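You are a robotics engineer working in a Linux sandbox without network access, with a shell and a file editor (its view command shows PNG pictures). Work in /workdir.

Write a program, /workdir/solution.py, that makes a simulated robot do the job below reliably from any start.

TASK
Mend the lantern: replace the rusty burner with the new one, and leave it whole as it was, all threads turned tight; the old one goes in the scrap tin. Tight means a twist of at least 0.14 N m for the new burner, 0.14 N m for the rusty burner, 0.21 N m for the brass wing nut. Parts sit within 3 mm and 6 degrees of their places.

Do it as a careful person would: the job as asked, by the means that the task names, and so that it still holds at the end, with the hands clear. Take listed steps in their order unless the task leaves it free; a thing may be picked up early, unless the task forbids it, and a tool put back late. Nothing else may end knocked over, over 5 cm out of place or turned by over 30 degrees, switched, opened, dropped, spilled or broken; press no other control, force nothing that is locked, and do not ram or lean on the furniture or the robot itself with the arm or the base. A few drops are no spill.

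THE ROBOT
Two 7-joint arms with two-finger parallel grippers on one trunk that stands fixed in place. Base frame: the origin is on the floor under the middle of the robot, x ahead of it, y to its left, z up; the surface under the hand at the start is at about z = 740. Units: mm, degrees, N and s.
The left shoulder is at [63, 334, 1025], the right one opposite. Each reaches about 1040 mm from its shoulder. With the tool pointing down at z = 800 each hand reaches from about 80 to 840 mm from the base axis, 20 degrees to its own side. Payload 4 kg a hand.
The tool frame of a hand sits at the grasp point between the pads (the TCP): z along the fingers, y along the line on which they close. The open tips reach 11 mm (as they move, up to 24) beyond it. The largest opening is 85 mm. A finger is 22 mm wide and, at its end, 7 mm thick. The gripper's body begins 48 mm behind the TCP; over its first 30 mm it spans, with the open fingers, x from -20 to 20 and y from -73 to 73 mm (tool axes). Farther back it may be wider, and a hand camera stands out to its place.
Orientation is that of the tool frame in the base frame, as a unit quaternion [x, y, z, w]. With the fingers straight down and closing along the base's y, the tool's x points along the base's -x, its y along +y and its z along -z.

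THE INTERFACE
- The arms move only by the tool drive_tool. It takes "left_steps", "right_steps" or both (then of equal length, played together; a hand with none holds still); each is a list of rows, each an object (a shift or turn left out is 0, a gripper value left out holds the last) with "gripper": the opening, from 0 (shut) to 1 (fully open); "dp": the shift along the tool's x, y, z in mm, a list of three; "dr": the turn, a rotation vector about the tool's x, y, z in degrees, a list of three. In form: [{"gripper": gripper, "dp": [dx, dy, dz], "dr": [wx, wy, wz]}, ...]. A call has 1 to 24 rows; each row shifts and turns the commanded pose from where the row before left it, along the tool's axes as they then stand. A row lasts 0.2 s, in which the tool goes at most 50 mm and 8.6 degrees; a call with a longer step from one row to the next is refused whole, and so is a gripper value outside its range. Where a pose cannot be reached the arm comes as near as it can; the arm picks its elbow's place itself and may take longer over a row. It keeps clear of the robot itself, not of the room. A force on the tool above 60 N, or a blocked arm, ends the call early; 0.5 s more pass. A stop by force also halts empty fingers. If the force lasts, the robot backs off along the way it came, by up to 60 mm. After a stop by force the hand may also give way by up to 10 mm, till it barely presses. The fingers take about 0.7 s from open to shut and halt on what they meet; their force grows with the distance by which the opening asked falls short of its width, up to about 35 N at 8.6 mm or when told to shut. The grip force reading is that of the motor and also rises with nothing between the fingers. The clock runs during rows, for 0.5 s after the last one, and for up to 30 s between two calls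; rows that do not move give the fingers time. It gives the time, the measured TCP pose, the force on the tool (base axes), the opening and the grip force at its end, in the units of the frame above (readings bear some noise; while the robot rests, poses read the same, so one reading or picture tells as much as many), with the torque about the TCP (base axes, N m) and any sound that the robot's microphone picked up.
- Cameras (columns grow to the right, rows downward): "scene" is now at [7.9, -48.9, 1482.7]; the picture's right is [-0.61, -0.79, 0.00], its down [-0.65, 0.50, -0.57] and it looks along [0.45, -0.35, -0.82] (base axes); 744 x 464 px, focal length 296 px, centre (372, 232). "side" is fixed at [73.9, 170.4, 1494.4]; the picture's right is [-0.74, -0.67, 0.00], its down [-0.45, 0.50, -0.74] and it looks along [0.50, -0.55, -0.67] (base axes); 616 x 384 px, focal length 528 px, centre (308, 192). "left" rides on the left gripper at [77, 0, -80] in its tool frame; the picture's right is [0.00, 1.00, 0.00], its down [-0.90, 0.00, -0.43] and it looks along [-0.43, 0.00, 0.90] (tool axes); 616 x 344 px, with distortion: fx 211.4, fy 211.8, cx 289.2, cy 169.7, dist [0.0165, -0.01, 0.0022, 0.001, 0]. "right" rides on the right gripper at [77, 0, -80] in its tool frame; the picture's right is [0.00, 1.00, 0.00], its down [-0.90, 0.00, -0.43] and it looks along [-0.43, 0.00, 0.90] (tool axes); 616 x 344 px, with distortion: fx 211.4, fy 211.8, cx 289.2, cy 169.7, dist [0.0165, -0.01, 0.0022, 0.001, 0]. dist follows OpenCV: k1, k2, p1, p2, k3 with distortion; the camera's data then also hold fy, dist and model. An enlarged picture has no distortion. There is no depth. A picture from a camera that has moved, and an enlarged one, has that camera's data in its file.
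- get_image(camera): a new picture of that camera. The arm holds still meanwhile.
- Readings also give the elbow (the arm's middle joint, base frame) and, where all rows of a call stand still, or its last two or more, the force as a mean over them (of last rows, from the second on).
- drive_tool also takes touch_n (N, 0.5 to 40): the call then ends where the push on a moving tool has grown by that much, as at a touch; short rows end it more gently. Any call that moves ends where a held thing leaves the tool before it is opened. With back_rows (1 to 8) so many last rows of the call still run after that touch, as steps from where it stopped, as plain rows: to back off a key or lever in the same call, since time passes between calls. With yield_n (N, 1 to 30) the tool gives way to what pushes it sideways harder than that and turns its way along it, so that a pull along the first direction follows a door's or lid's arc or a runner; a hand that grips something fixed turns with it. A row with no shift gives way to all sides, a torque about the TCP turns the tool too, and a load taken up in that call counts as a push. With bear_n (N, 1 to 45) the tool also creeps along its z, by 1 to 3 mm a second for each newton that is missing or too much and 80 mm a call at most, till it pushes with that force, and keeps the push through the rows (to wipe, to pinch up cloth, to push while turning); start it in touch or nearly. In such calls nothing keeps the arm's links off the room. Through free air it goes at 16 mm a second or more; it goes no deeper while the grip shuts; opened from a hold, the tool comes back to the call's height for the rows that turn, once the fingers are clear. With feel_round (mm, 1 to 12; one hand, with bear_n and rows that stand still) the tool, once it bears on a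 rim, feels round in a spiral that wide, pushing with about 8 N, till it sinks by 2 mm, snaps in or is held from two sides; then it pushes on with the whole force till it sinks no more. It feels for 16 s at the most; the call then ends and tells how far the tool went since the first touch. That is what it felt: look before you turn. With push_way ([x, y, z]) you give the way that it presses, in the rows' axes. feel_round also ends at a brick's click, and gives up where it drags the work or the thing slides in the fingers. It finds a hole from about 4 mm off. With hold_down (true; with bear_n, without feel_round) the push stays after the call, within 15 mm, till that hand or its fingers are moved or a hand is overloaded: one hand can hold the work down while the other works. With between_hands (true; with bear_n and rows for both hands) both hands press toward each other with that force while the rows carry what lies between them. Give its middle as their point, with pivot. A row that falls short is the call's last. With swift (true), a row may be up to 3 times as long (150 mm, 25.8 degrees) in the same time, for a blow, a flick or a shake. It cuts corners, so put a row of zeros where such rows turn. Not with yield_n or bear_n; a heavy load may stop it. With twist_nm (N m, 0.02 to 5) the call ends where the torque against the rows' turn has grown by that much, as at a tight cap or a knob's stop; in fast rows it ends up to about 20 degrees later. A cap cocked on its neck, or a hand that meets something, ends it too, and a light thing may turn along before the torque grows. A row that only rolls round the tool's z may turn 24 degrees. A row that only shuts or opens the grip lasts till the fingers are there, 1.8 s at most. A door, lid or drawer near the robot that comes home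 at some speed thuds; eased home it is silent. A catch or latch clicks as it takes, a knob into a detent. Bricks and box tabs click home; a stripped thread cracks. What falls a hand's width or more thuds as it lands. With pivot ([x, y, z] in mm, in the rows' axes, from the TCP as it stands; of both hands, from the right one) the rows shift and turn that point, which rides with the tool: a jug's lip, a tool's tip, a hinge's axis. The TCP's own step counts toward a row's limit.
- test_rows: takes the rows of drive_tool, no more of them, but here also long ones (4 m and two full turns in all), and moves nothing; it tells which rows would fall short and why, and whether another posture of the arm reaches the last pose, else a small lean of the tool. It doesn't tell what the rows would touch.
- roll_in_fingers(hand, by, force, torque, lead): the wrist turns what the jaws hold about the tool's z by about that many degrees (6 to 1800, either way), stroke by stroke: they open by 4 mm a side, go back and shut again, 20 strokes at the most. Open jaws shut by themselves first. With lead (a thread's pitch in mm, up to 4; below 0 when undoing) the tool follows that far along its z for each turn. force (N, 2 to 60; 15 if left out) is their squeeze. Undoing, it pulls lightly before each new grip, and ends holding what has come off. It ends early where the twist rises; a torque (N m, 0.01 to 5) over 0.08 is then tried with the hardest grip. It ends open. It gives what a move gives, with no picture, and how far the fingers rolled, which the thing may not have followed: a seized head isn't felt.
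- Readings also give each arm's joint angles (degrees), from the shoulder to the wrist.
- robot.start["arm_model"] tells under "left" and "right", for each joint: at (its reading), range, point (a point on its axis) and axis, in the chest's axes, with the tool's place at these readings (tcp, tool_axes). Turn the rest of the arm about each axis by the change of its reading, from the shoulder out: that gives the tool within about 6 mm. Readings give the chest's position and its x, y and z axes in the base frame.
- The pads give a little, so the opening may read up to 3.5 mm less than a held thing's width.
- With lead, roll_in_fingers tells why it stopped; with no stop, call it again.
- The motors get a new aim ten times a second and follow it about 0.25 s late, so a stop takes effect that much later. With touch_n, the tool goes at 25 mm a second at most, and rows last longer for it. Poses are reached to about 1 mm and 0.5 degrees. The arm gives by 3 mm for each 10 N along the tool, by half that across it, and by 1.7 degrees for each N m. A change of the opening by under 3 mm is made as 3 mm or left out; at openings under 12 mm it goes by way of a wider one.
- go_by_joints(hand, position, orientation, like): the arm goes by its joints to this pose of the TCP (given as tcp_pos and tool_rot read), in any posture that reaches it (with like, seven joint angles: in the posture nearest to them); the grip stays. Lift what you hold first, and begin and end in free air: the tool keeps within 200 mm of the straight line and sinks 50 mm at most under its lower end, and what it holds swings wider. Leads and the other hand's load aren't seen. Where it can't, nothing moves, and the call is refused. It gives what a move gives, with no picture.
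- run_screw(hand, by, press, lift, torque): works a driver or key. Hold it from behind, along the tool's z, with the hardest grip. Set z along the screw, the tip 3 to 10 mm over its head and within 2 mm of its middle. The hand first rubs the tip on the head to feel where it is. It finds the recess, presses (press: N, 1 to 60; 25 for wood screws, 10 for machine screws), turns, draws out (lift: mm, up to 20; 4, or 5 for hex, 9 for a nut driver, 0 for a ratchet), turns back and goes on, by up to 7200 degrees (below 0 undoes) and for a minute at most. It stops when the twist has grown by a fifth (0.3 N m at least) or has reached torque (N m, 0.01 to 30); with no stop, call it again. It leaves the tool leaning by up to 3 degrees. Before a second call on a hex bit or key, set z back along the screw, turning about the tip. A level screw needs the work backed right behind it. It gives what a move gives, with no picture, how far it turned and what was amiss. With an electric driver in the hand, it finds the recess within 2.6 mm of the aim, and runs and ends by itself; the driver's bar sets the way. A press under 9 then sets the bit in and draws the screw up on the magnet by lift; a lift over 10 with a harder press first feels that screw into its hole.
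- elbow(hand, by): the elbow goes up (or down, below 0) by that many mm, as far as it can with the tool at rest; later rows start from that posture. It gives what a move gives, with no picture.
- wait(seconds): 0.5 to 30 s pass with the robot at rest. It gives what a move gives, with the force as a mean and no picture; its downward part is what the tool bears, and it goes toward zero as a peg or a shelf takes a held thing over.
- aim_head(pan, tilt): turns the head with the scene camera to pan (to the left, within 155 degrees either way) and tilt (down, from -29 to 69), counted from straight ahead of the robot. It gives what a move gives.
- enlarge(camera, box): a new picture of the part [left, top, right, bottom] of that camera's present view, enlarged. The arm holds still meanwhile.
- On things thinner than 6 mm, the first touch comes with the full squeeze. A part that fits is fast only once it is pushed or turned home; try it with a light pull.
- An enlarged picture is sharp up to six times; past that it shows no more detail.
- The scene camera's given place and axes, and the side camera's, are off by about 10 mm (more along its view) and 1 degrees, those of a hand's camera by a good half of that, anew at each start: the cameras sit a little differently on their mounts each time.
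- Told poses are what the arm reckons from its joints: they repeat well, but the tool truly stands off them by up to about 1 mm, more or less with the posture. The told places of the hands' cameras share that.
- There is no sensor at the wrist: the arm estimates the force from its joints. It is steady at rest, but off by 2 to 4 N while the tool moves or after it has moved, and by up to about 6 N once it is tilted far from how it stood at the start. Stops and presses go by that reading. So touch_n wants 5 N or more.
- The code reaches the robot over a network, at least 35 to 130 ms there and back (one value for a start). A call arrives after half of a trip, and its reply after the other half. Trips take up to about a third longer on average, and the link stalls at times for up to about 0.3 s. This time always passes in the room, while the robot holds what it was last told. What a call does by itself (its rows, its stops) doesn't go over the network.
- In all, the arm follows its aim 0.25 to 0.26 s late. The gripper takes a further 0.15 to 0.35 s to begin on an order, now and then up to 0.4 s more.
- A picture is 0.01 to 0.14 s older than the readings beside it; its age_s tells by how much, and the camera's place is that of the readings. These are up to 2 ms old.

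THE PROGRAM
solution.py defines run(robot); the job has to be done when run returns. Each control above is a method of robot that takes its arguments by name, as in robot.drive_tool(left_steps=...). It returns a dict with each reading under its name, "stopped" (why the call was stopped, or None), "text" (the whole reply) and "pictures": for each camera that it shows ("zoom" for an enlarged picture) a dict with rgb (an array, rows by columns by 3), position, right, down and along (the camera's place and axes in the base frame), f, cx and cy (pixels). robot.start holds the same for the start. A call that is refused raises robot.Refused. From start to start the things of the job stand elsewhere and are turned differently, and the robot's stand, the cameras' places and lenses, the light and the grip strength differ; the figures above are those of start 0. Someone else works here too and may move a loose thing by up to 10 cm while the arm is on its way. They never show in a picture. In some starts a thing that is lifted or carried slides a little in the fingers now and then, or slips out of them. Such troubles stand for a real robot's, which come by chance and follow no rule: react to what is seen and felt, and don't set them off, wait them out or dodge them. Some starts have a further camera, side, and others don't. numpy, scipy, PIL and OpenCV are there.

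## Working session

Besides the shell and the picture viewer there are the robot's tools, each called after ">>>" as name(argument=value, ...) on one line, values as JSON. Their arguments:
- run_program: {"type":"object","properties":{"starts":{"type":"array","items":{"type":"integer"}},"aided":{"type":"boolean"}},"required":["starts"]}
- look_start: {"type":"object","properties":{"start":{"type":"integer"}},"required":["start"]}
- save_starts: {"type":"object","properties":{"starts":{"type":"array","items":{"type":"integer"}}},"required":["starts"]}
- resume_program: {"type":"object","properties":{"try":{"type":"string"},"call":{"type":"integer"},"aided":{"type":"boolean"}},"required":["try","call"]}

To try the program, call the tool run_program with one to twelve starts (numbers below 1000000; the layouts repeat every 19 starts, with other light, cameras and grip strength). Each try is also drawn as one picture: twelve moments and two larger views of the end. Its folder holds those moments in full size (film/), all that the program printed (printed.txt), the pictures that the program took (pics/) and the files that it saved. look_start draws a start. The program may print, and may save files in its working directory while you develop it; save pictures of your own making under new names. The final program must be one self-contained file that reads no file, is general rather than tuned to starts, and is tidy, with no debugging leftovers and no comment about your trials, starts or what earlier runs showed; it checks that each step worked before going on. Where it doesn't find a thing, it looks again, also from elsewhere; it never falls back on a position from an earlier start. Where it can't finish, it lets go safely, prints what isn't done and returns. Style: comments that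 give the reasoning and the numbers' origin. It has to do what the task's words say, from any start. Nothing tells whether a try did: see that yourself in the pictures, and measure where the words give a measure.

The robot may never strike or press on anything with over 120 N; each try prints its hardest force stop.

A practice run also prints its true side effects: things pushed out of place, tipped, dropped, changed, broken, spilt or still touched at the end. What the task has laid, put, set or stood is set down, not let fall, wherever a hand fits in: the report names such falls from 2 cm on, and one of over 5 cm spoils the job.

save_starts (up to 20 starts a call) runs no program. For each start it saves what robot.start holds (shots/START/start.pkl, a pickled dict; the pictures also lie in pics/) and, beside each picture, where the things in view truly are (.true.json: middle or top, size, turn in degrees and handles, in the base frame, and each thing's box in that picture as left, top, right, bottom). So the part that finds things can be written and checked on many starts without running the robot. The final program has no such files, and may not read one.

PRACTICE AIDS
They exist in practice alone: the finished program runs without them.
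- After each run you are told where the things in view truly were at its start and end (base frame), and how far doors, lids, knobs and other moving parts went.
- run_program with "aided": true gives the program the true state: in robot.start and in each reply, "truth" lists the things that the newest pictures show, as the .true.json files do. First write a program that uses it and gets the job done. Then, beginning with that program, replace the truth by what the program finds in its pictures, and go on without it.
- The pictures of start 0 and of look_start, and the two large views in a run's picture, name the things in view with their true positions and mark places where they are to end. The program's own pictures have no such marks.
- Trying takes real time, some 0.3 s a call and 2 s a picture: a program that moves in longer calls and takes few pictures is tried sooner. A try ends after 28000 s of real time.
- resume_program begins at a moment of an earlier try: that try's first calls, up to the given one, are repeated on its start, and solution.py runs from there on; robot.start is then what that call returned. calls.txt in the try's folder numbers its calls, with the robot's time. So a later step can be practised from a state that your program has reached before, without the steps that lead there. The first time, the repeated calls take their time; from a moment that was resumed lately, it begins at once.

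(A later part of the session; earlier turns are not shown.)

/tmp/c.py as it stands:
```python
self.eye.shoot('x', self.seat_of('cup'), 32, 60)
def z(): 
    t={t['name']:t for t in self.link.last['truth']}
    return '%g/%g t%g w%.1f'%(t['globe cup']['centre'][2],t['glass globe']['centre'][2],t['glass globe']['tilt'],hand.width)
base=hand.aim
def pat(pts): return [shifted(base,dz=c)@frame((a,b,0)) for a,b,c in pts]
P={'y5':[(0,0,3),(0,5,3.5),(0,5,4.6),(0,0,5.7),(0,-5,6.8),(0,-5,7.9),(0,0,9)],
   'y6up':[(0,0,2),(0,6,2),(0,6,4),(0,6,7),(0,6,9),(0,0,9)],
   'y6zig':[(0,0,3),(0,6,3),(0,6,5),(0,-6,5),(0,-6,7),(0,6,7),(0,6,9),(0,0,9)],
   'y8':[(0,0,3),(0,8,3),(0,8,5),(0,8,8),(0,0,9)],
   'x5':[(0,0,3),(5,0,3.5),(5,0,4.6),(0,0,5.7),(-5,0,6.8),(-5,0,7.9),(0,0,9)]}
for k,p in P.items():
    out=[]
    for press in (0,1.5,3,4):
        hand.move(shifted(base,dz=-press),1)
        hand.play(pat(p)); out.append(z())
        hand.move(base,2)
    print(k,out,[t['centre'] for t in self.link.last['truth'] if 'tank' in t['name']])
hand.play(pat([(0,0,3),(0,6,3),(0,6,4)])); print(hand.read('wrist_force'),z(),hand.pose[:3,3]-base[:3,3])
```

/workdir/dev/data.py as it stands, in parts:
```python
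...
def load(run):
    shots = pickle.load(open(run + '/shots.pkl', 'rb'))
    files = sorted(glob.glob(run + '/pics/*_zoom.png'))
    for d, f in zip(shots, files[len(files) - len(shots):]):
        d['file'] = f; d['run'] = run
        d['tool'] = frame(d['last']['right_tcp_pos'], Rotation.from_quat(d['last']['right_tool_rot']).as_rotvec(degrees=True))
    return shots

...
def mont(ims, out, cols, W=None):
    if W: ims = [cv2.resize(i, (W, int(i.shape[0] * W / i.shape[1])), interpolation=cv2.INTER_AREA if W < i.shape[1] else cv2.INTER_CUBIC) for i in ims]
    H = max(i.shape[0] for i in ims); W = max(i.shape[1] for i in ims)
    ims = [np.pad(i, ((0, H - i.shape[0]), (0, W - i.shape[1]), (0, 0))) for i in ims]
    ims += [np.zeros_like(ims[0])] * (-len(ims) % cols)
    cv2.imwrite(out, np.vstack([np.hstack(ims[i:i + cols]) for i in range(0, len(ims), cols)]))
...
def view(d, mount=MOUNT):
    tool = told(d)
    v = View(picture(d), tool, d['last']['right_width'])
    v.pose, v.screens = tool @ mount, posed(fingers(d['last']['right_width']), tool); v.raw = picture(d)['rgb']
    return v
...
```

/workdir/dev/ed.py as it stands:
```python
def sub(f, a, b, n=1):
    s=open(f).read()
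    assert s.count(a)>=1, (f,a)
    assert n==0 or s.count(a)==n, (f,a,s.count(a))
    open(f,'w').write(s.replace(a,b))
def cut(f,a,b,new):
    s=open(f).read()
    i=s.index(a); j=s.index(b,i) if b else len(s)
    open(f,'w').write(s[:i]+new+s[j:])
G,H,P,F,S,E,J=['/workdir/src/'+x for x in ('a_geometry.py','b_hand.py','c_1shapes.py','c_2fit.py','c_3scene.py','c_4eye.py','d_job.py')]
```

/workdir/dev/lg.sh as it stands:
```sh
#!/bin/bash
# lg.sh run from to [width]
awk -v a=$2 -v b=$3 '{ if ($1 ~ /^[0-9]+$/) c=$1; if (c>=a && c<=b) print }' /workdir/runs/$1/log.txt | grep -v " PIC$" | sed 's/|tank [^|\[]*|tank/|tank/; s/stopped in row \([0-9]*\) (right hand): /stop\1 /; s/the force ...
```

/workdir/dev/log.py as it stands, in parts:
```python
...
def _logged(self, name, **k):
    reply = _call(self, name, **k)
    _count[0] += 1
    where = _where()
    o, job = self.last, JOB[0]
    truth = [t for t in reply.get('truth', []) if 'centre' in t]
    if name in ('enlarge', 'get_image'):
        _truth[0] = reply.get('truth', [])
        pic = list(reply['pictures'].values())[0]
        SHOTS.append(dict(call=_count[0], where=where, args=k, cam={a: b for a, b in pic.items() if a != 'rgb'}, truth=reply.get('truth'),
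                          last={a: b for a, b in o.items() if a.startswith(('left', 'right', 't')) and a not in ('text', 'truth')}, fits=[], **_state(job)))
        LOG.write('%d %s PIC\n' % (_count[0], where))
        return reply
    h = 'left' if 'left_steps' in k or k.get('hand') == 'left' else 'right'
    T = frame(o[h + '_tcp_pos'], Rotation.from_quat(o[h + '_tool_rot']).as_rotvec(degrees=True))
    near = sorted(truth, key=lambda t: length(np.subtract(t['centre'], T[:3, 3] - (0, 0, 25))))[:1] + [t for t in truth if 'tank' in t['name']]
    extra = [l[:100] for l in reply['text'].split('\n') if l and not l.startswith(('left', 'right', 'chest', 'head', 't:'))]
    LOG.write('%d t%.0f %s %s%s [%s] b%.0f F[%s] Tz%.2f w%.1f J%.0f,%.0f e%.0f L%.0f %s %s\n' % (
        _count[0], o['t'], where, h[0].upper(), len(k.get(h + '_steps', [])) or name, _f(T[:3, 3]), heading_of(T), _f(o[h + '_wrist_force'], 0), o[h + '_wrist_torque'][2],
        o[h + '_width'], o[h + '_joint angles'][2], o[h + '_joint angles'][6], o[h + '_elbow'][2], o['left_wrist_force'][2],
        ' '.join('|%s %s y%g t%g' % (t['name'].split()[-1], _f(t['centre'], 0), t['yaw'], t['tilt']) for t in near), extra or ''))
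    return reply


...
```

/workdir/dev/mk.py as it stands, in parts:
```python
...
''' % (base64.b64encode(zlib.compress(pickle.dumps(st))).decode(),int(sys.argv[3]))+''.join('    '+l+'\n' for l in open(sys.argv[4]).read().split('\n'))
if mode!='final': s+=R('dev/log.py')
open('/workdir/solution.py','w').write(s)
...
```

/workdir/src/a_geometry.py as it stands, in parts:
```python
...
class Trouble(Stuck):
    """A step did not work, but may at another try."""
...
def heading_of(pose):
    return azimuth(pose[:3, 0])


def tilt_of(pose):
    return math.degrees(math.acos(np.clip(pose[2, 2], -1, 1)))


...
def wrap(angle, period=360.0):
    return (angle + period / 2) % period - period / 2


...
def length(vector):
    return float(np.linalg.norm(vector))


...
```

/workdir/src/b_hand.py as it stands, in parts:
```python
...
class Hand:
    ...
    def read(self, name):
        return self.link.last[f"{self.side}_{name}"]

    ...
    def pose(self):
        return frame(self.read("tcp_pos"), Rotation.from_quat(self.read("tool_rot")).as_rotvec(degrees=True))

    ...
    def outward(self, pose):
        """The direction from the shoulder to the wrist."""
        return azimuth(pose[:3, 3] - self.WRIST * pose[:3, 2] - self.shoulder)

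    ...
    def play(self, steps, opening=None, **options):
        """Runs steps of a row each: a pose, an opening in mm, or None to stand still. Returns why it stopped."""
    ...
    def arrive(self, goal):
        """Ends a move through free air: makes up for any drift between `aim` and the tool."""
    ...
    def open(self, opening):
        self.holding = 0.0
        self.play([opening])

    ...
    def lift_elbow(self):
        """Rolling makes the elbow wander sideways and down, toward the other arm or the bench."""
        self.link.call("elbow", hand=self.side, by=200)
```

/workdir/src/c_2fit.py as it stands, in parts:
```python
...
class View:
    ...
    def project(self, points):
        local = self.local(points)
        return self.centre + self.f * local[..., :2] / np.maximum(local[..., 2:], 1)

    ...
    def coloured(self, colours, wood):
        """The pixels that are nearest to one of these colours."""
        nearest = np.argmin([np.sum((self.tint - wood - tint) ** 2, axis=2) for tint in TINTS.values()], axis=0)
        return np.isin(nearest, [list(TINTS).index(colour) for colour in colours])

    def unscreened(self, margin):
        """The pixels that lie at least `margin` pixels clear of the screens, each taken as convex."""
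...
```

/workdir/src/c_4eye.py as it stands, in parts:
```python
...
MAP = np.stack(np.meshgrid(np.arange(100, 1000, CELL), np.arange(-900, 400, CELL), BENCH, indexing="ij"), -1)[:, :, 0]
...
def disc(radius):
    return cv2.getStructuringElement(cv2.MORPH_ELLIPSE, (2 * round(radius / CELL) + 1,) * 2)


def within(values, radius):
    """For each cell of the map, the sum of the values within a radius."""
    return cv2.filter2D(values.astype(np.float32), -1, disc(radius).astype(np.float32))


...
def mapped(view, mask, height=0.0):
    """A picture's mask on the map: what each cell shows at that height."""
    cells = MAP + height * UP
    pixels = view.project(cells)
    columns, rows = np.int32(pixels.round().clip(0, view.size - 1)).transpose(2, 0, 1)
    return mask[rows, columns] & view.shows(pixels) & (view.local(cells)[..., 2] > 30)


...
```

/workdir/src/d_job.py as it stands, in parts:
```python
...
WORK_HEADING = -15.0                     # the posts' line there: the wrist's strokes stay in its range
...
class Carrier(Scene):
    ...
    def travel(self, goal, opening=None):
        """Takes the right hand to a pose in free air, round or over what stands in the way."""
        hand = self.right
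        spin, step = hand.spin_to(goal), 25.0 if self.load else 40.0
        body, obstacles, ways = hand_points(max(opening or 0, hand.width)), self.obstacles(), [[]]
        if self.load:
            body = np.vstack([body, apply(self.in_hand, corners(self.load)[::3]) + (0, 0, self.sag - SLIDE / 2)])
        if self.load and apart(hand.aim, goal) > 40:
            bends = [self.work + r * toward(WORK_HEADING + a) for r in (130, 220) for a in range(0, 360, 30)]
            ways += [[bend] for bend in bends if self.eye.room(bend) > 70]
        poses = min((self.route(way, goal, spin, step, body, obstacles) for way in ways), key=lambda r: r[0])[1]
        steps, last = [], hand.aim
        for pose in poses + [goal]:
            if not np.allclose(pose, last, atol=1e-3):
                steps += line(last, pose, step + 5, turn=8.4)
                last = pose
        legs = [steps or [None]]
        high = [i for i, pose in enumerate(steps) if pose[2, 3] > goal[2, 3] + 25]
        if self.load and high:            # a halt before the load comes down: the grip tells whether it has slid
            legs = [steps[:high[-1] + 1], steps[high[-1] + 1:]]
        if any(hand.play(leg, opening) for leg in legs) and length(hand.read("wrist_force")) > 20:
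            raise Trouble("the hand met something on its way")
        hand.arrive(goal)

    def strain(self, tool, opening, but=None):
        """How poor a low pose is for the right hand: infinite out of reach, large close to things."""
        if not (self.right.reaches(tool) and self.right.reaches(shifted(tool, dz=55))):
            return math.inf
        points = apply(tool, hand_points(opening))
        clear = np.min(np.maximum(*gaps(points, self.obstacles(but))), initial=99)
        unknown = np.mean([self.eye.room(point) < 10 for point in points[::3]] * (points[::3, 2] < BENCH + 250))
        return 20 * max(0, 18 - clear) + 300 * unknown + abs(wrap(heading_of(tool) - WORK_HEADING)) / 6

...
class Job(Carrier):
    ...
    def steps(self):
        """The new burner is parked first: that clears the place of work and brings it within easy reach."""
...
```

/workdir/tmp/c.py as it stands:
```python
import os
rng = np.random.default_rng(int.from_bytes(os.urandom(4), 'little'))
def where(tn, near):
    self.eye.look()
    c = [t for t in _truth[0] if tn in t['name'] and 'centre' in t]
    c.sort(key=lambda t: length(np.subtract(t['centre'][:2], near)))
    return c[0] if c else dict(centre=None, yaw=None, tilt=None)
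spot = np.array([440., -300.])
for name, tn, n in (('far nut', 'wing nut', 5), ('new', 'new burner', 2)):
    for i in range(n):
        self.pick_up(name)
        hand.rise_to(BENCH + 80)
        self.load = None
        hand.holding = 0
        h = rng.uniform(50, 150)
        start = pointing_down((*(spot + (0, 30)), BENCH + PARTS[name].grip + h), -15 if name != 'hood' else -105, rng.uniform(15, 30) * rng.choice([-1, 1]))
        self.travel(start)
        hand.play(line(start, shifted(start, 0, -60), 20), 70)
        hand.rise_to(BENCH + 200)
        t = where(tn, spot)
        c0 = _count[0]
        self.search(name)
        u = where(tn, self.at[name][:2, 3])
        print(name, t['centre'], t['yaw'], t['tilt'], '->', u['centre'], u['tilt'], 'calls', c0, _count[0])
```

```bash
cd /workdir && dev/lg.sh 043_start8 172 250 215 | grep -v "at_rest"
```

```text
172 t415 pick_up/close_on/shut R1 [370.2 -220.7 766.9] b-16 F[1 -0 -1] Tz0.05 w14.0 J-10,-53 e1373 L31 |nut 370 -221 750 y-15 t0 |tank 542 -142 820 y-15 t0 
173 t416 pick_up R4 [369.6 -220.4 783.2] b-16 F[-0 0 -1] Tz-0.04 w14.0 J-12,-52 e1383 L31 |nut 369 -220 766 y-15 t0 |tank 542 -142 820 y-15 t0 
174 t417 rise_to R2 [369.5 -220.3 820.8] b-16 F[-0 0 -1] Tz0.01 w14.0 J-15,-49 e1403 L31 |nut 369 -220 804 y-15 t0 |tank 542 -142 820 y-15 t0 
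175 t419 travel R5 [439.5 -269.8 893.9] b-15 F[1 -1 -2] Tz-0.02 w14.0 J-10,-59 e1432 L31 |nut 445 -271 878 y-15 t19 |tank 542 -142 820 y-15 t0 
176 t421  R3 [439.7 -329.8 894.0] b-15 F[1 0 -1] Tz-0.05 w70.5 J-11,-44 e1435 L31 |burner 380 -340 759 y75 t0 |tank 542 -142 820 y-15 t0 ['heard: thud']
177 t422 rise_to R2 [439.8 -330.0 941.1] b-15 F[0 -1 -1] Tz-0.08 w70.5 J-15,-35 e1442 L31 |burner 380 -340 759 y75 t0 |tank 542 -142 820 y-15 t0 
179 t423 search/find/rise_to R1 [439.6 -329.9 940.3] b-15 F[0 -1 -1] Tz-0.06 w70.5 J-15,-35 e1442 L31 |burner 380 -340 759 y75 t0 |tank 542 -142 820 y-15 t0 
180 t424 search/find/open R1 [439.6 -329.9 939.9] b-15 F[0 -1 -1] Tz-0.09 w85.3 J-15,-35 e1442 L31 |burner 380 -340 759 y75 t0 |tank 542 -142 820 y-15 t0 
182 t429 find/look_round/travel R19 [471.1 -147.0 1100.1] b-114 F[-1 -1 -1] Tz0.04 w85.3 J-17,-143 e1421 L31 |globe 542 -142 842 y-15 t0 |tank 542 -142 820 y-15 t0 
184 t431 search/find/look_round R4 [471.5 -147.5 1100.0] b-24 F[-0 -0 -1] Tz0.02 w85.3 J-64,-71 e1390 L32 |globe 542 -142 842 y-15 t0 |tank 542 -142 820 y-15 t0 
185 t432 find/look_round/travel R2 [488.8 -192.9 1100.6] b-24 F[1 2 0] Tz-0.01 w85.3 J-63,-64 e1391 L32 |globe 542 -142 842 y-15 t0 |tank 542 -142 820 y-15 t0 
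187 t434 search/find/look_round R4 [489.3 -193.6 1100.5] b66 F[-0 1 -2] Tz-0.10 w85.3 J-89,11 e1337 L31 |globe 542 -142 842 y-15 t0 |tank 542 -142 820 y-15 t0 
188 t435 find/look_round/travel R2 [471.3 -147.0 1100.2] b66 F[2 0 -1] Tz-0.03 w85.3 J-86,6 e1344 L31 |globe 542 -142 842 y-15 t0 |tank 542 -142 820 y-15 t0 
190 t437 search/find/look_round R4 [471.6 -147.1 1099.8] b156 F[2 0 -1] Tz-0.02 w85.3 J-108,84 e1271 L31 |globe 542 -142 842 y-15 t0 |tank 542 -142 820 y-15 t0 
191 t438 find/look_round/travel R2 [488.6 -193.2 1100.2] b156 F[-0 2 -1] Tz0.03 w85.3 J-103,93 e1290 L32 |globe 542 -142 842 y-15 t0 |tank 542 -142 820 y-15 t0 
193 t442 find/look_round/lift_elbow Relbow [489.0 -193.6 1100.0] b156 F[2 -0 -2] Tz-0.18 w85.3 J-32,129 e1416 L31 |globe 542 -142 842 y-15 t0 |tank 542 -142 820 y-15 t0 
194 t448 search/find/travel R24 [483.9 -309.3 936.3] b-0 F[0 1 -1] Tz-0.04 w85.3 J-1,-3 e1414 L31 |nut 485 -307 750 y164 t180 |tank 542 -142 820 y-15 t0 
195 t449 search/find/travel R3 [483.3 -308.9 813.2] b-0 F[0 -1 -1] Tz-0.05 w85.3 J-1,-4 e1373 L31 |nut 485 -307 750 y164 t180 |tank 542 -142 820 y-15 t0 
197 t459 search/turn_over/travel R13 [484.8 -307.1 800.7] b-105 F[2 1 -2] Tz-0.04 w45.1 J28,-82 e1356 L31 |nut 485 -307 750 y164 t180 |tank 542 -143 820 y-15 t0 
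   # fit search/turn_over far nut r0.45 at [484.5 -306.5 740.0] d[-0.0 -0.4 0.0 | 0.0 -0.0 -1.5] err -0.5 0.5 h-0.1 (t180 z740)
199 t462 search/turn_over R10 [484.7 -306.4 763.2] b-106 F[1 1 -1] Tz0.00 w45.1 J25,-80 e1336 L31 |nut 485 -307 750 y164 t180 |tank 542 -143 820 y-15 t0 
200 t464 search/turn_over/shut R1 [484.5 -306.2 763.7] b-106 F[1 1 -0] Tz0.00 w30.5 J25,-80 e1337 L31 |nut 485 -307 750 y164 t179 |tank 542 -143 820 y-15 t0 
201 t466 search/turn_over R6 [484.1 -305.9 789.7] b-106 F[-0 1 -1] Tz0.05 w30.5 J28,-82 e1351 L31 |nut 484 -307 776 y164 t179 |tank 542 -143 820 y-15 t0 
202 t468 search/turn_over/travel R7 [509.6 -340.5 789.5] b-51 F[0 1 -1] Tz-0.08 w30.5 J12,-37 e1350 L31 |nut 510 -341 776 y-140 t179 |tank 542 -143 820 y-15 t0 
203 t472 search/turn_over/lay_down R17 [508.7 -339.4 763.9] b-51 F[-0 0 -1] Tz-0.04 w30.5 J11,-36 e1337 L31 |nut 509 -340 750 y-140 t179 |tank 542 -143 820 y-15 t0 ['stop16 touch
204 t473 lay_down/let_go/open R1 [509.5 -339.5 763.0] b-51 F[-0 0 -1] Tz-0.08 w46.4 J11,-36 e1336 L31 |nut 510 -340 750 y-140 t180 |tank 542 -143 820 y-15 t0 
205 t476 search/find/rise_to R8 [509.4 -340.1 940.3] b-51 F[0 1 -1] Tz-0.07 w46.4 J16,-41 e1405 L31 |nut 510 -340 750 y-140 t180 |tank 542 -143 820 y-15 t0 
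206 t477 search/find/open R1 [509.3 -340.0 939.6] b-50 F[1 0 -0] Tz-0.11 w85.3 J16,-41 e1405 L31 |nut 510 -340 750 y-140 t180 |tank 542 -143 820 y-15 t0 
208 t480 find/look_round/travel R12 [471.8 -145.9 1100.2] b-114 F[1 -0 0] Tz-0.14 w85.3 J22,-132 e1421 L31 |globe 542 -143 842 y-15 t0 |tank 542 -143 820 y-15 t0 
210 t483 search/find/look_round R4 [471.6 -146.4 1099.5] b-24 F[0 -0 -1] Tz0.03 w85.3 J-49,-64 e1406 L31 |globe 542 -143 842 y-15 t0 |tank 542 -143 820 y-15 t0 
211 t484 find/look_round/travel R3 [488.2 -193.4 1100.0] b-24 F[0 -0 -0] Tz-0.02 w85.3 J-48,-58 e1407 L31 |globe 542 -143 842 y-15 t0 |tank 542 -143 820 y-15 t0 
213 t486 search/find/look_round R4 [488.6 -193.7 1099.9] b66 F[-0 0 0] Tz-0.14 w85.3 J-73,20 e1375 L32 |globe 542 -143 842 y-15 t0 |tank 542 -143 820 y-15 t0 
214 t487 find/look_round/travel R3 [471.0 -146.8 1100.2] b66 F[1 -0 -1] Tz-0.05 w85.3 J-71,15 e1378 L31 |globe 542 -143 842 y-15 t0 |tank 542 -143 820 y-15 t0 
216 t489 search/find/look_round R4 [471.1 -146.6 1099.4] b156 F[-0 1 -1] Tz0.02 w85.3 J-96,91 e1316 L31 |globe 542 -143 842 y-15 t0 |tank 542 -143 820 y-15 t0 
217 t491 find/look_round/travel R3 [488.8 -194.0 1099.8] b156 F[1 2 0] Tz-0.13 w85.3 J-90,100 e1333 L31 |globe 542 -143 842 y-15 t0 |tank 542 -143 820 y-15 t0 
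219 t494 find/look_round/lift_elbow Relbow [488.6 -193.4 1099.8] b156 F[1 1 0] Tz0.01 w85.3 J-24,131 e1419 L31 |globe 542 -143 842 y-15 t0 |tank 542 -143 820 y-15 t0 
220 t500 search/find/travel R24 [510.6 -342.5 936.0] b-0 F[0 -0 1] Tz-0.06 w85.3 J9,6 e1404 L32 |nut 510 -340 750 y-140 t180 |tank 542 -143 820 y-15 t0 
221 t501 search/find/travel R3 [510.2 -342.1 813.4] b-0 F[1 -0 -1] Tz0.03 w85.3 J7,7 e1363 L32 |nut 510 -340 750 y-140 t180 |tank 542 -143 820 y-15 t0 
223 t511 search/turn_over/travel R14 [502.4 -328.2 799.3] b-56 F[2 -1 -3] Tz-0.22 w45.1 J74,-46 e1062 L31 |nut 510 -340 750 y-140 t180 |tank 542 -143 820 y-15 t0 
   # fit search/turn_over far nut r0.47 at [509.8 -340.5 740.0] d[0.4 0.5 -0.0 | 0.0 -0.0 4.4] err -0.2 -0.5 h-1.4 (t180 z740)
225 t514 search/turn_over R10 [501.0 -329.9 761.6] b-51 F[2 -2 -1] Tz-0.23 w45.1 J62,-42 e1075 L32 |nut 510 -340 750 y-140 t180 |tank 542 -143 820 y-15 t0 
226 t515 search/turn_over/shut R1 [501.2 -329.9 762.0] b-52 F[3 -2 1] Tz-0.21 w30.8 J62,-42 e1074 L32 |nut 510 -340 750 y-140 t180 |tank 542 -143 820 y-15 t0 
227 t517 search/turn_over R6 [500.9 -330.0 787.5] b-52 F[3 -2 -2] Tz-0.24 w30.8 J65,-41 e1095 L32 |nut 509 -340 775 y-140 t180 |tank 542 -143 820 y-15 t0 
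228 t523 search/turn_over/travel R24 [517.4 -329.7 786.0] b46 F[1 1 -1] Tz-0.15 w30.8 J-9,20 e1247 L31 |nut 509 -339 773 y-44 t88 |tank 542 -143 820 y-15 t0 
229 t524 search/turn_over/travel R1 [519.0 -330.1 786.0] b49 F[1 1 -1] Tz-0.08 w30.8 J-8,22 e1236 L31 |nut 510 -341 774 y-40 t84 |tank 542 -143 820 y-15 t0 
230 t527 search/turn_over/lay_down R17 [518.5 -329.9 765.6] b49 F[2 -0 -1] Tz-0.24 w30.8 J-8,21 e1224 L31 |nut 510 -341 754 y-40 t84 |tank 542 -143 820 y-15 t0 ['stop13 touch
231 t529 lay_down/let_go/open R1 [518.7 -329.9 765.4] b49 F[1 -0 -1] Tz-0.19 w46.4 J-8,21 e1223 L31 |nut 505 -347 746 y-38 t117 |tank 542 -143 820 y-15 t0 
232 t531 search/find/rise_to R7 [517.9 -329.9 940.0] b49 F[2 0 -1] Tz-0.22 w46.4 J-8,29 e1308 L31 |nut 505 -347 746 y-38 t117 |tank 542 -143 820 y-15 t0 
233 t532 search/find/open R1 [518.1 -329.7 939.7] b49 F[2 1 -1] Tz-0.13 w85.3 J-8,29 e1308 L31 |nut 505 -347 746 y-38 t117 |tank 542 -143 820 y-15 t0 
235 t535 search/find/travel R13 [507.4 -345.6 813.1] b-0 F[0 1 0] Tz0.01 w85.3 J-5,-2 e1364 L31 |nut 505 -347 746 y-38 t117 |tank 542 -143 820 y-15 t0 
237 t547 search/turn_over/travel R14 [506.9 -345.7 803.7] b50 F[0 -1 -2] Tz0.20 w45.1 J-60,42 e1181 L2 |nut 505 -347 746 y-38 t117 |tank 542 -143 820 y-15 t0 ['the right upper arm leant on something, up to 103 N', '
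238 t550 turn_over/travel/arrive R2 [513.5 -335.5 805.5] b52 F[0 -1 -1] Tz0.14 w45.1 J-62,43 e1167 L3 |nut 505 -347 746 y-38 t117 |tank 542 -143 820 y-15 t0 ['the right upper arm leant on something, up to 82 N', 'ha
239 t552 turn_over/travel/arrive R3 [519.5 -329.8 807.2] b53 F[0 -1 -2] Tz0.03 w45.1 J-63,43 e1161 L3 |nut 505 -347 746 y-38 t117 |tank 542 -143 820 y-15 t0 ['the right upper arm leant on something, up to 28 N', 'ha
240 t553 turn_over/travel/arrive R3 [524.5 -326.7 808.8] b53 F[-1 -0 -1] Tz-0.06 w45.1 J-64,44 e1154 L2 |nut 505 -347 746 y-38 t117 |tank 542 -143 820 y-15 t0 ['the right upper arm leant on something, up to 30 N', '
   # TROUBLE turn_over/travel/arrive: ('the right hand does not get to its place',)
241 t555 search/find/rise_to R6 [524.2 -327.1 940.3] b53 F[-1 -1 -2] Tz-0.04 w45.1 J-84,40 e1219 L3 |nut 505 -347 746 y-38 t117 |tank 542 -143 820 y-15 t0 ['hardest press of base, trunk or arm so far: 103 N', 'stops
242 t557 search/find/open R1 [524.3 -326.7 940.4] b53 F[-0 -1 -2] Tz0.00 w85.3 J-84,40 e1218 L2 |nut 505 -347 746 y-38 t117 |tank 542 -143 820 y-15 t0 ['the right upper arm leant on something, up to 4 N', 'hardest p
244 t561 search/find/travel R15 [505.2 -344.9 813.8] b-0 F[1 1 -0] Tz0.08 w85.3 J-8,-4 e1365 L2 |nut 505 -347 746 y-38 t117 |tank 542 -143 820 y-15 t0 ['hardest press of base, trunk or arm so far: 103 N', 'stops so 
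246 t572 search/turn_over/travel R14 [505.0 -351.2 801.2] b48 F[-0 -1 -2] Tz-0.03 w45.1 J-59,37 e1187 L1 |nut 505 -347 746 y-38 t117 |tank 542 -143 820 y-15 t0 ['the right upper arm leant on something, up to 40 N', 
247 t572 turn_over/travel/arrive R2 [503.1 -351.9 801.5] b49 F[-1 -2 -2] Tz0.18 w45.1 J-61,39 e1176 L2 |nut 505 -347 746 y-38 t117 |tank 542 -143 820 y-15 t0 ['the right upper arm leant on something, up to 41 N', 'h
248 t574 turn_over/travel/arrive R2 [512.2 -344.3 804.5] b49 F[-1 -2 -3] Tz0.11 w45.1 J-61,38 e1178 L2 |nut 505 -347 746 y-38 t117 |tank 542 -143 820 y-15 t0 ['the right upper arm leant on something, up to 30 N', 'h
249 t576 turn_over/travel/arrive R2 [517.9 -335.6 806.0] b52 F[-1 -1 -0] Tz0.00 w45.1 J-63,39 e1162 L2 |nut 505 -347 746 y-38 t117 |tank 542 -143 820 y-15 t0 ['the right upper arm leant on something, up to 118 N', '
   # TROUBLE turn_over/travel/arrive: ('the right hand does not get to its place',)
250 t578 search/find/rise_to R6 [518.0 -333.1 939.9] b52 F[-0 -1 -1] Tz-0.04 w45.1 J-85,37 e1223 L2 |nut 505 -347 746 y-38 t117 |tank 542 -143 820 y-15 t0 ['the right upper arm leant on something, up to 32 N', 'hard
```

View /workdir/runs/043_start8/film.png

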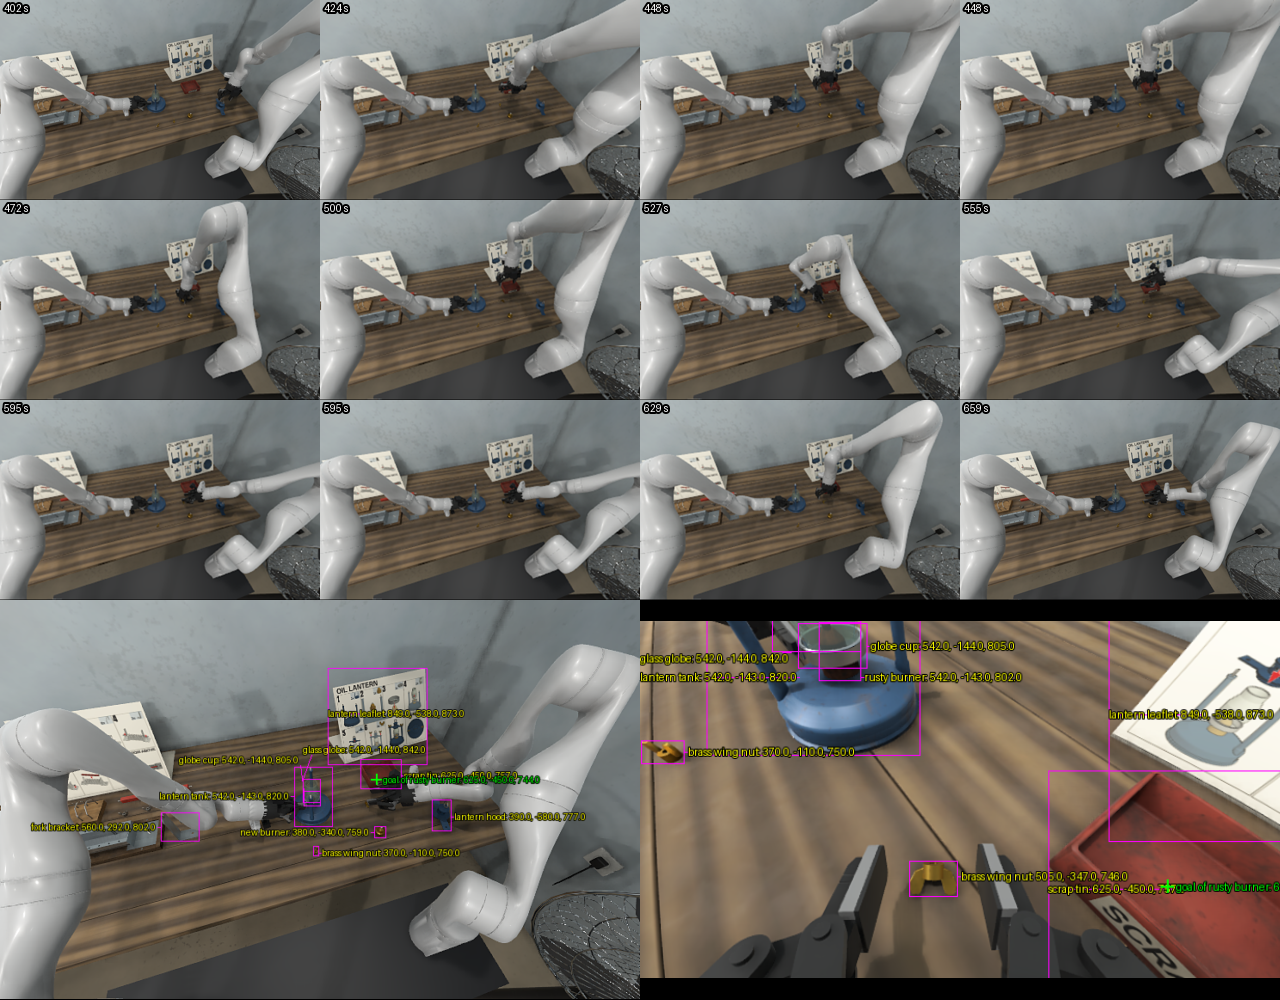

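```bash
cd /workdir && python - <<'EOF'
import pickle,glob,numpy as np
sh=pickle.load(open('runs/043_start8/shots.pkl','rb'))
for d in sh: print(d['call'],d['where'][-22:],d['last']['right_elbow'],d['last']['right_joint angles'])
for r in sorted(glob.glob('runs/041_*')):
    sh=pickle.load(open(r+'/shots.pkl','rb'))
    e=np.array([d['last']['right_elbow'] for d in sh]); l=np.array([d['last']['left_elbow'] for d in sh])
    print(r, 'ymin',e[e[:,1].argmin()], 'zmin',e[e[:,2].argmin()], 'L ymax', l[l[:,1].argmax()])
import cv2
ims=[cv2.imread(sorted(glob.glob(r+'/film/*'))[0]) for r in sorted(glob.glob('runs/041_*'))]
ims=[cv2.resize(i,(400,250)) for i in ims]
cv2.imwrite('tmp/m.png',np.vstack([np.hstack(ims[i:i+4]) for i in (0,4,8)]))
EOF
```

```text
169 ck_up/confirm/on_bench [268.0, -300.0, 1389.1] [9.6, 30.2, -12.9, 127.1, 16.1, 24.4, -51.3]
178 where [112.1, -343.0, 1442.1] [-8.0, 7.5, -14.6, 124.5, 17.1, 31.7, -34.8]
181 search/find [113.1, -343.1, 1441.9] [-8.0, 7.6, -14.6, 124.5, 17.1, 31.6, -34.9]
183 search/find/look_round [199.9, -304.1, 1421.0] [12.9, 20.0, -16.6, 73.1, 5.7, 87.8, -142.7]
186 search/find/look_round [255.1, -402.1, 1391.0] [-17.8, 30.4, -63.2, 71.8, 26.6, 93.0, -64.2]
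189 search/find/look_round [321.2, -413.0, 1344.0] [-15.3, 41.5, -86.4, 71.8, 42.6, 101.5, 6.2]
192 search/find/look_round [362.0, -455.9, 1290.0] [-20.3, 51.7, -103.3, 72.0, 54.9, 111.2, 92.8]
196 search/find/at_rest [296.1, -327.1, 1373.0] [2.1, 34.2, -0.8, 108.7, 0.8, 37.4, -3.5]
198 search/turn_over [302.1, -238.0, 1355.9] [22.1, 37.6, 28.2, 110.1, -27.6, 39.0, -81.9]
207 search/find [239.0, -306.1, 1405.0] [9.5, 25.1, 16.1, 95.6, -8.2, 60.3, -40.8]
209 search/find/look_round [175.0, -244.9, 1421.0] [38.8, 19.5, 22.1, 73.8, -6.9, 88.2, -131.6]
212 search/find/look_round [230.0, -372.0, 1407.0] [-11.3, 25.2, -47.8, 72.5, 18.6, 89.9, -57.8]
215 search/find/look_round [279.0, -394.1, 1377.9] [-13.7, 33.6, -71.4, 72.1, 32.0, 95.1, 14.8]
218 search/find/look_round [321.0, -448.9, 1333.0] [-22.1, 43.7, -90.3, 72.0, 45.1, 103.1, 100.4]
222 search/find/at_rest [309.9, -322.8, 1362.9] [2.9, 36.3, 6.8, 103.9, -6.3, 40.3, 7.4]
224 search/turn_over [130.1, 83.9, 1061.8] [81.8, 84.2, 73.6, 122.7, -54.3, 20.7, -46.3]
234 search/find [367.9, -281.1, 1308.0] [10.1, 47.9, -8.2, 65.8, 25.8, 99.5, 28.9]
236 search/find/at_rest [306.9, -359.9, 1364.0] [-5.7, 36.4, -5.3, 104.2, 4.9, 39.7, -2.5]
243 search/find [129.1, -697.1, 1218.2] [-77.6, 63.5, -83.5, 118.3, 37.3, 24.5, 40.1]
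245 search/find/at_rest [305.0, -369.9, 1365.2] [-8.0, 36.2, -8.4, 104.7, 7.3, 39.5, -4.5]
252 search/find [122.1, -697.1, 1222.1] [-78.7, 62.9, -84.7, 118.5, 39.3, 26.6, 37.0]
254 search/find/at_rest [306.0, -383.0, 1362.0] [-11.0, 36.9, -12.8, 104.0, 12.1, 40.3, -8.3]
261 search/find [153.2, -698.9, 1204.2] [-74.3, 65.6, -72.1, 123.7, 57.0, 12.8, 24.5]
263 search/find/at_rest [306.2, -395.1, 1360.0] [-13.4, 37.5, -16.9, 104.0, 15.8, 40.7, -12.2]
270 search/find [164.0, -705.9, 1184.1] [-73.1, 68.7, -74.3, 122.6, 66.4, 15.6, 15.5]
272 search/find/at_rest [309.1, -478.0, 1330.1] [-29.3, 44.1, -42.7, 103.7, 39.2, 48.3, -32.9]
274 search/turn_over [293.0, -576.9, 1274.0] [-45.7, 53.8, -6.1, 120.2, 101.0, -54.2, -8.1]
277 search/find [215.0, -491.0, 1380.9] [-44.7, 32.2, -4.8, 119.2, 112.4, -62.3, -32.8]
279 search/find/at_rest [309.0, -482.0, 1328.0] [-30.1, 44.5, -43.9, 103.8, 40.1, 48.7, -33.6]
281 search/turn_over [292.9, -577.0, 1274.0] [-45.8, 53.8, -6.3, 119.8, 101.9, -54.1, -8.7]
runs/041_start14 ymin [ 214.9 -519.1 1367.1] zmin [ 403.1 -391.9 1261.1] L ymax [ 371.   350.  1307.9]
runs/041_start15 ymin [ 202.  -536.9 1363. ] zmin [ 307.9  -82.  1258. ] L ymax [ 371.   350.1 1307.9]
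runs/041_start16 ymin [ 219. -513. 1368.] zmin [ 411.2 -357.2 1255. ] L ymax [ 128.1  332.  1440. ]
runs/041_start18 ymin [ 229.1 -499.7 1370.8] zmin [ 369. -144. 1241.] L ymax [ 370.1  353.1 1307.9]
runs/041_start22 ymin [ 209.  -527.1 1366.2] zmin [ 375.  -130.8 1221. ] L ymax [ 369.9  353.  1308.1]
runs/041_start23 ymin [ 239.9 -467.1 1380. ] zmin [ 345.1  -59.1 1174.9] L ymax [ 368.1  381.1 1307. ]
runs/041_start24 ymin [ 223.  -507.  1369.9] zmin [ 329.   -95.2 1248. ] L ymax [ 366.7  335.  1311.9]
runs/041_start25 ymin [ 191.1 -550.  1359. ] zmin [ 353.  -123.9 1245.9] L ymax [ 371.9  359.9 1305.1]
runs/041_start26 ymin [ 227.  -500.9 1370.9] zmin [ 296.   -42.  1221.1] L ymax [ 374.   372.1 1302. ]
runs/041_start29 ymin [ 228.1 -499.1 1372. ] zmin [ 369.9  -97.  1187.8] L ymax [ 371.   357.1 1306.9]
runs/041_start30 ymin [ 230.9 -491.2 1374. ] zmin [ 404.2 -406.9 1254.1] L ymax [ 364.  332. 1316.]
runs/041_start31 ymin [ 215.  -518.1 1368.1] zmin [ 381.9  -94.9 1160.1] L ymax [ 370.   351.9 1308. ]
```

View /workdir/tmp/m.png

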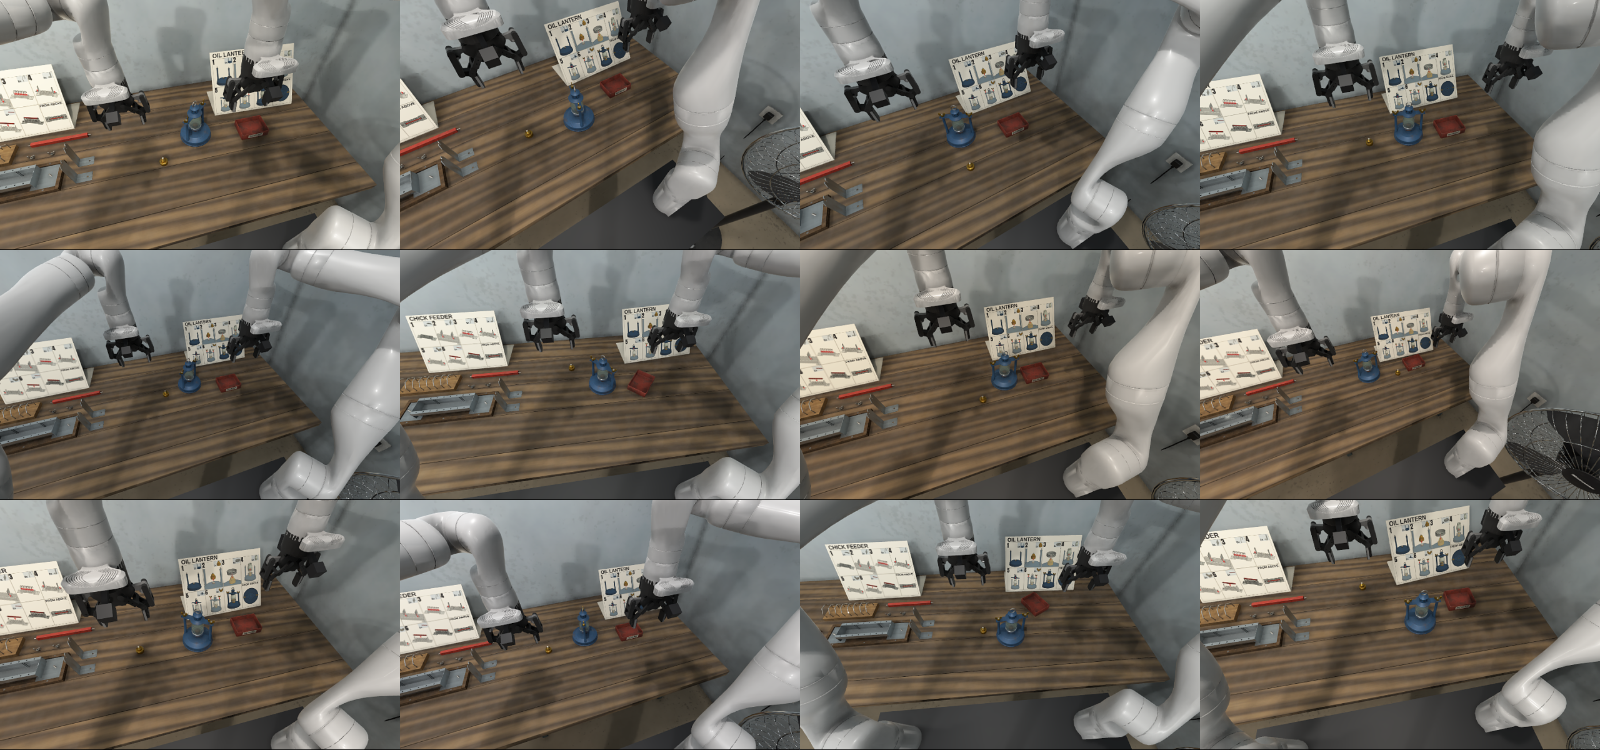

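```bash
cd /workdir && python - <<'EOF'
import sys,time; sys.path.insert(0,'dev')
from data import *
sh=[d for d in load('runs/043_start8') if d['call'] in (181,207,234,183,186)]
ims=[]
for d in sh:
    v=view(d,d['mount'])
    t=[t for t in d['truth'] if 'nut' in t['name'] and t['centre'][1]<-250][0]
    p=v.project(np.array(t['centre'])).astype(int)
    m=v.coloured(['brass'],d['more']['eye.wood'])
    print(d['call'],v.raw.shape,d['more']['eye.wood'],p,m[p[1]-15:p[1]+15,p[0]-15:p[0]+15].sum(), v.f)
    a=v.raw[p[1]-40:p[1]+40,p[0]-40:p[0]+40,::-1]; b=np.uint8(m[p[1]-40:p[1]+40,p[0]-40:p[0]+40])*255
    ims.append(cv2.resize(np.vstack([a,np.dstack([b]*3)]),None,fx=3,fy=3,interpolation=0))
mont(ims,'tmp/m.png',5)
EOF
```

```text
181 (346, 616, 3) [ 0.13493527 -0.19735794] [254 159] 52 200.8
183 (346, 616, 3) [ 0.13493527 -0.19735794] [233  36] 129 200.8Traceback (most recent call last):
  File "<stdin>", line 12, in <module>
cv2.error: OpenCV(4.12.0) /io/opencv/modules/imgproc/src/resize.cpp:4208: error: (-215:Assertion failed) !ssize.empty() in function 'resize'
```

View /workdir/tmp/m.png

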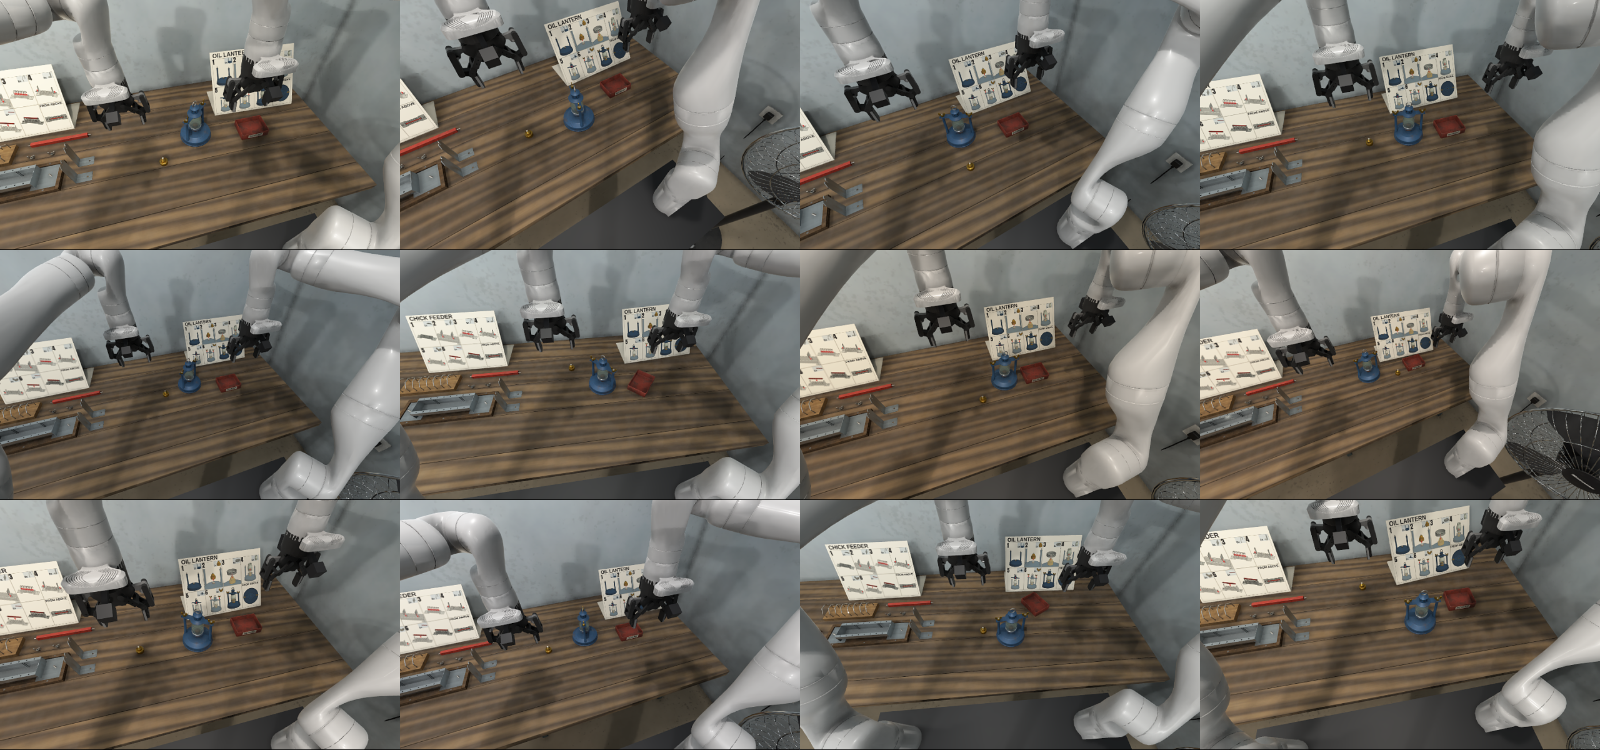

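```bash
cd /workdir && python - <<'EOF'
import sys,time; sys.path.insert(0,'dev')
from data import *
sh=[d for d in load('runs/043_start8') if d['call'] in (181,207,234,186,189)]
ims=[]
for d in sh:
    v=view(d,d['mount'])
    t=[t for t in d['truth'] if 'nut' in t['name'] and t['centre'][1]<-250][0]
    p=v.project(np.array(t['centre'])).astype(int)
    m=v.coloured(['brass'],d['more']['eye.wood'])
    hits=mapped(v,m&v.unscreened(2),9); seen=mapped(v,v.unscreened(2),9)
    w=within(hits,8)/(within(seen,8)+.3*disc(8).sum())
    near=np.linalg.norm(MAP[...,:2]-t['centre'][:2],axis=2)<15
    print(d['call'],p,m[p[1]-15:p[1]+15,p[0]-15:p[0]+15].sum(), w[near].max(), disc(8).sum(), v.tint[p[1],p[0]]-d['more']['eye.wood'])
    a=v.raw[p[1]-25:p[1]+25,p[0]-25:p[0]+25,::-1]; b=np.uint8(m[p[1]-25:p[1]+25,p[0]-25:p[0]+25])*255
    ims.append(cv2.resize(np.vstack([a,np.dstack([b]*3)]),None,fx=3,fy=3,interpolation=0))
mont(ims,'tmp/m.png',5)
EOF
```

```text
181 [254 159] 52 0.2097902097902098 33 [-0.1077894   0.03650175]
186 [334  95] 93 0.675990675990676 33 [-0.02695623 -0.38611984]
189 [313 179] 65 0.7226107226107227 33 [ 0.05608827 -0.45534354]
207 [279 140] 57 0.13986013986013987 33 [-0.12708476  0.17649774]
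234 [277  48] 472 0.7226107226107227 33 [ 0.10201924 -0.66419643]
```

View /workdir/tmp/m.png

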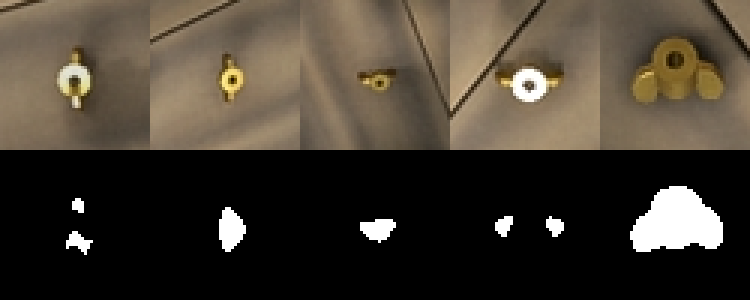

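```bash
cd /workdir && cat > tmp/e2.py <<'EOF'
import sys; sys.path.insert(0,'dev')
from ed import *
cut(J, '''        legs = [steps or [None]]''', '''        hand.arrive(goal)''', '''        steep = min(tilt_of(hand.aim), tilt_of(goal)) < 150       # leaning the hand would swing the elbow far out
        high = [i + 1 for i, pose in enumerate(steps) if self.load and pose[2, 3] > goal[2, 3] + 25]
        halts = range(2, len(steps), 2) if steep else high[-1:]   # before a load comes down, the grip is checked
        for first, last in zip([0, *halts], [*halts, None]):
            if hand.play(steps[first:last] or [None], opening) and length(hand.read("wrist_force")) > 20:
                raise Trouble("the hand met something on its way")
            if steep:
                hand.lift_elbow()
''')
sub(J, '''        """How poor a low pose is for the right hand: infinite out of reach, large close to things."""''',
'''        """How poor a low pose is for the right hand: infinite out of reach, large close to things.

        Nothing is known of the room beside the robot, so the arm had better point ahead, over the bench.
        """''')
sub(J, '''        return 20 * max(0, 18 - clear) + 300 * unknown + abs(wrap(heading_of(tool) - WORK_HEADING)) / 6''',
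'''        aside = max(0, -self.right.outward(tool) - 30)
        return 20 * max(0, 18 - clear) + 300 * unknown + 10 * aside + abs(wrap(heading_of(tool) - WORK_HEADING)) / 6''')
sub('dev/log.py', "e%.0f L%.0f", "e%s L%.0f")
sub('dev/log.py', "o[h + '_elbow'][2],", "'%.0f,%.0f' % tuple(o[h + '_elbow'][1:]),")
sub('dev/log.py', "J%.0f,%.0f e", "J%.0f,%.0f,%.0f,%.0f e")
sub('dev/log.py', "o[h + '_joint angles'][2], o[h + '_joint angles'][6],", "o[h + '_joint angles'][2], *o[h + '_joint angles'][4:],")
EOF
python tmp/e2.py && python dev/mk.py real runs/038_start8 165 tmp/c.py
```

```text
(no output)
```

>>> resume_program(try="038_start8", call=165, aided=true)

```text
start 8: the program ran to its end; ended at 1006 s after 432 calls; force stops 0; side effects: lantern tank is still touched; picture: runs/044_start8/film.png
truly, at the start (base frame, mm): lantern tank middle [516.0, -273.0, 820.0], turned -72.0 degrees; globe cup middle [516.0, -273.0, 805.0], turned -72.0 degrees; glass globe middle [516.0, -273.0, 842.0], turned -72.0 degrees; lantern hood middle [516.0, -273.0, 913.0], turned -72.0 degrees; new burner middle [676.0, -110.0, 759.0], turned 75.0 degrees; brass wing nut middle [497.0, -216.0, 896.0], turned -72.0 degrees; brass wing nut middle [535.0, -330.0, 896.0], turned -72.0 degrees; rusty burner middle [516.0, -273.0, 802.0], turned -72.0 degrees; scrap tin top [625.0, -450.0, 744.0], turned -90.0 degrees
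truly, at the end (base frame, mm): lantern tank middle [542.0, -143.0, 820.0], turned -15.0 degrees; globe cup middle [542.0, -143.0, 805.0], turned -15.0 degrees; glass globe middle [542.0, -143.0, 842.0], turned -15.0 degrees; lantern hood middle [390.0, -580.0, 777.0], turned -15.0 degrees; new burner middle [380.0, -340.0, 759.0], turned 75.0 degrees; brass wing nut middle [370.0, -110.0, 750.0], turned -45.0 degrees; brass wing nut middle [425.0, -257.0, 746.0], turned -139.0 degrees; rusty burner middle [542.0, -143.0, 802.0], turned -15.0 degrees; scrap tin top [625.0, -450.0, 744.0], turned -90.0 degrees; scrap tin middle [625.0, -450.0, 757.0], turned -90.0 degrees; fork bracket middle [560.0, 292.0, 802.0], turned -90.0 degrees
! 362 the far wing nut has rolled on
! 417 the far wing nut has rolled on
! 487 the far wing nut has rolled on
! 542 the far wing nut has rolled on
! 597 the far wing nut has rolled on
! 597 the far wing nut can't be stood up
EXC Stuck("the far wing nut can't be stood up") at call 597
```

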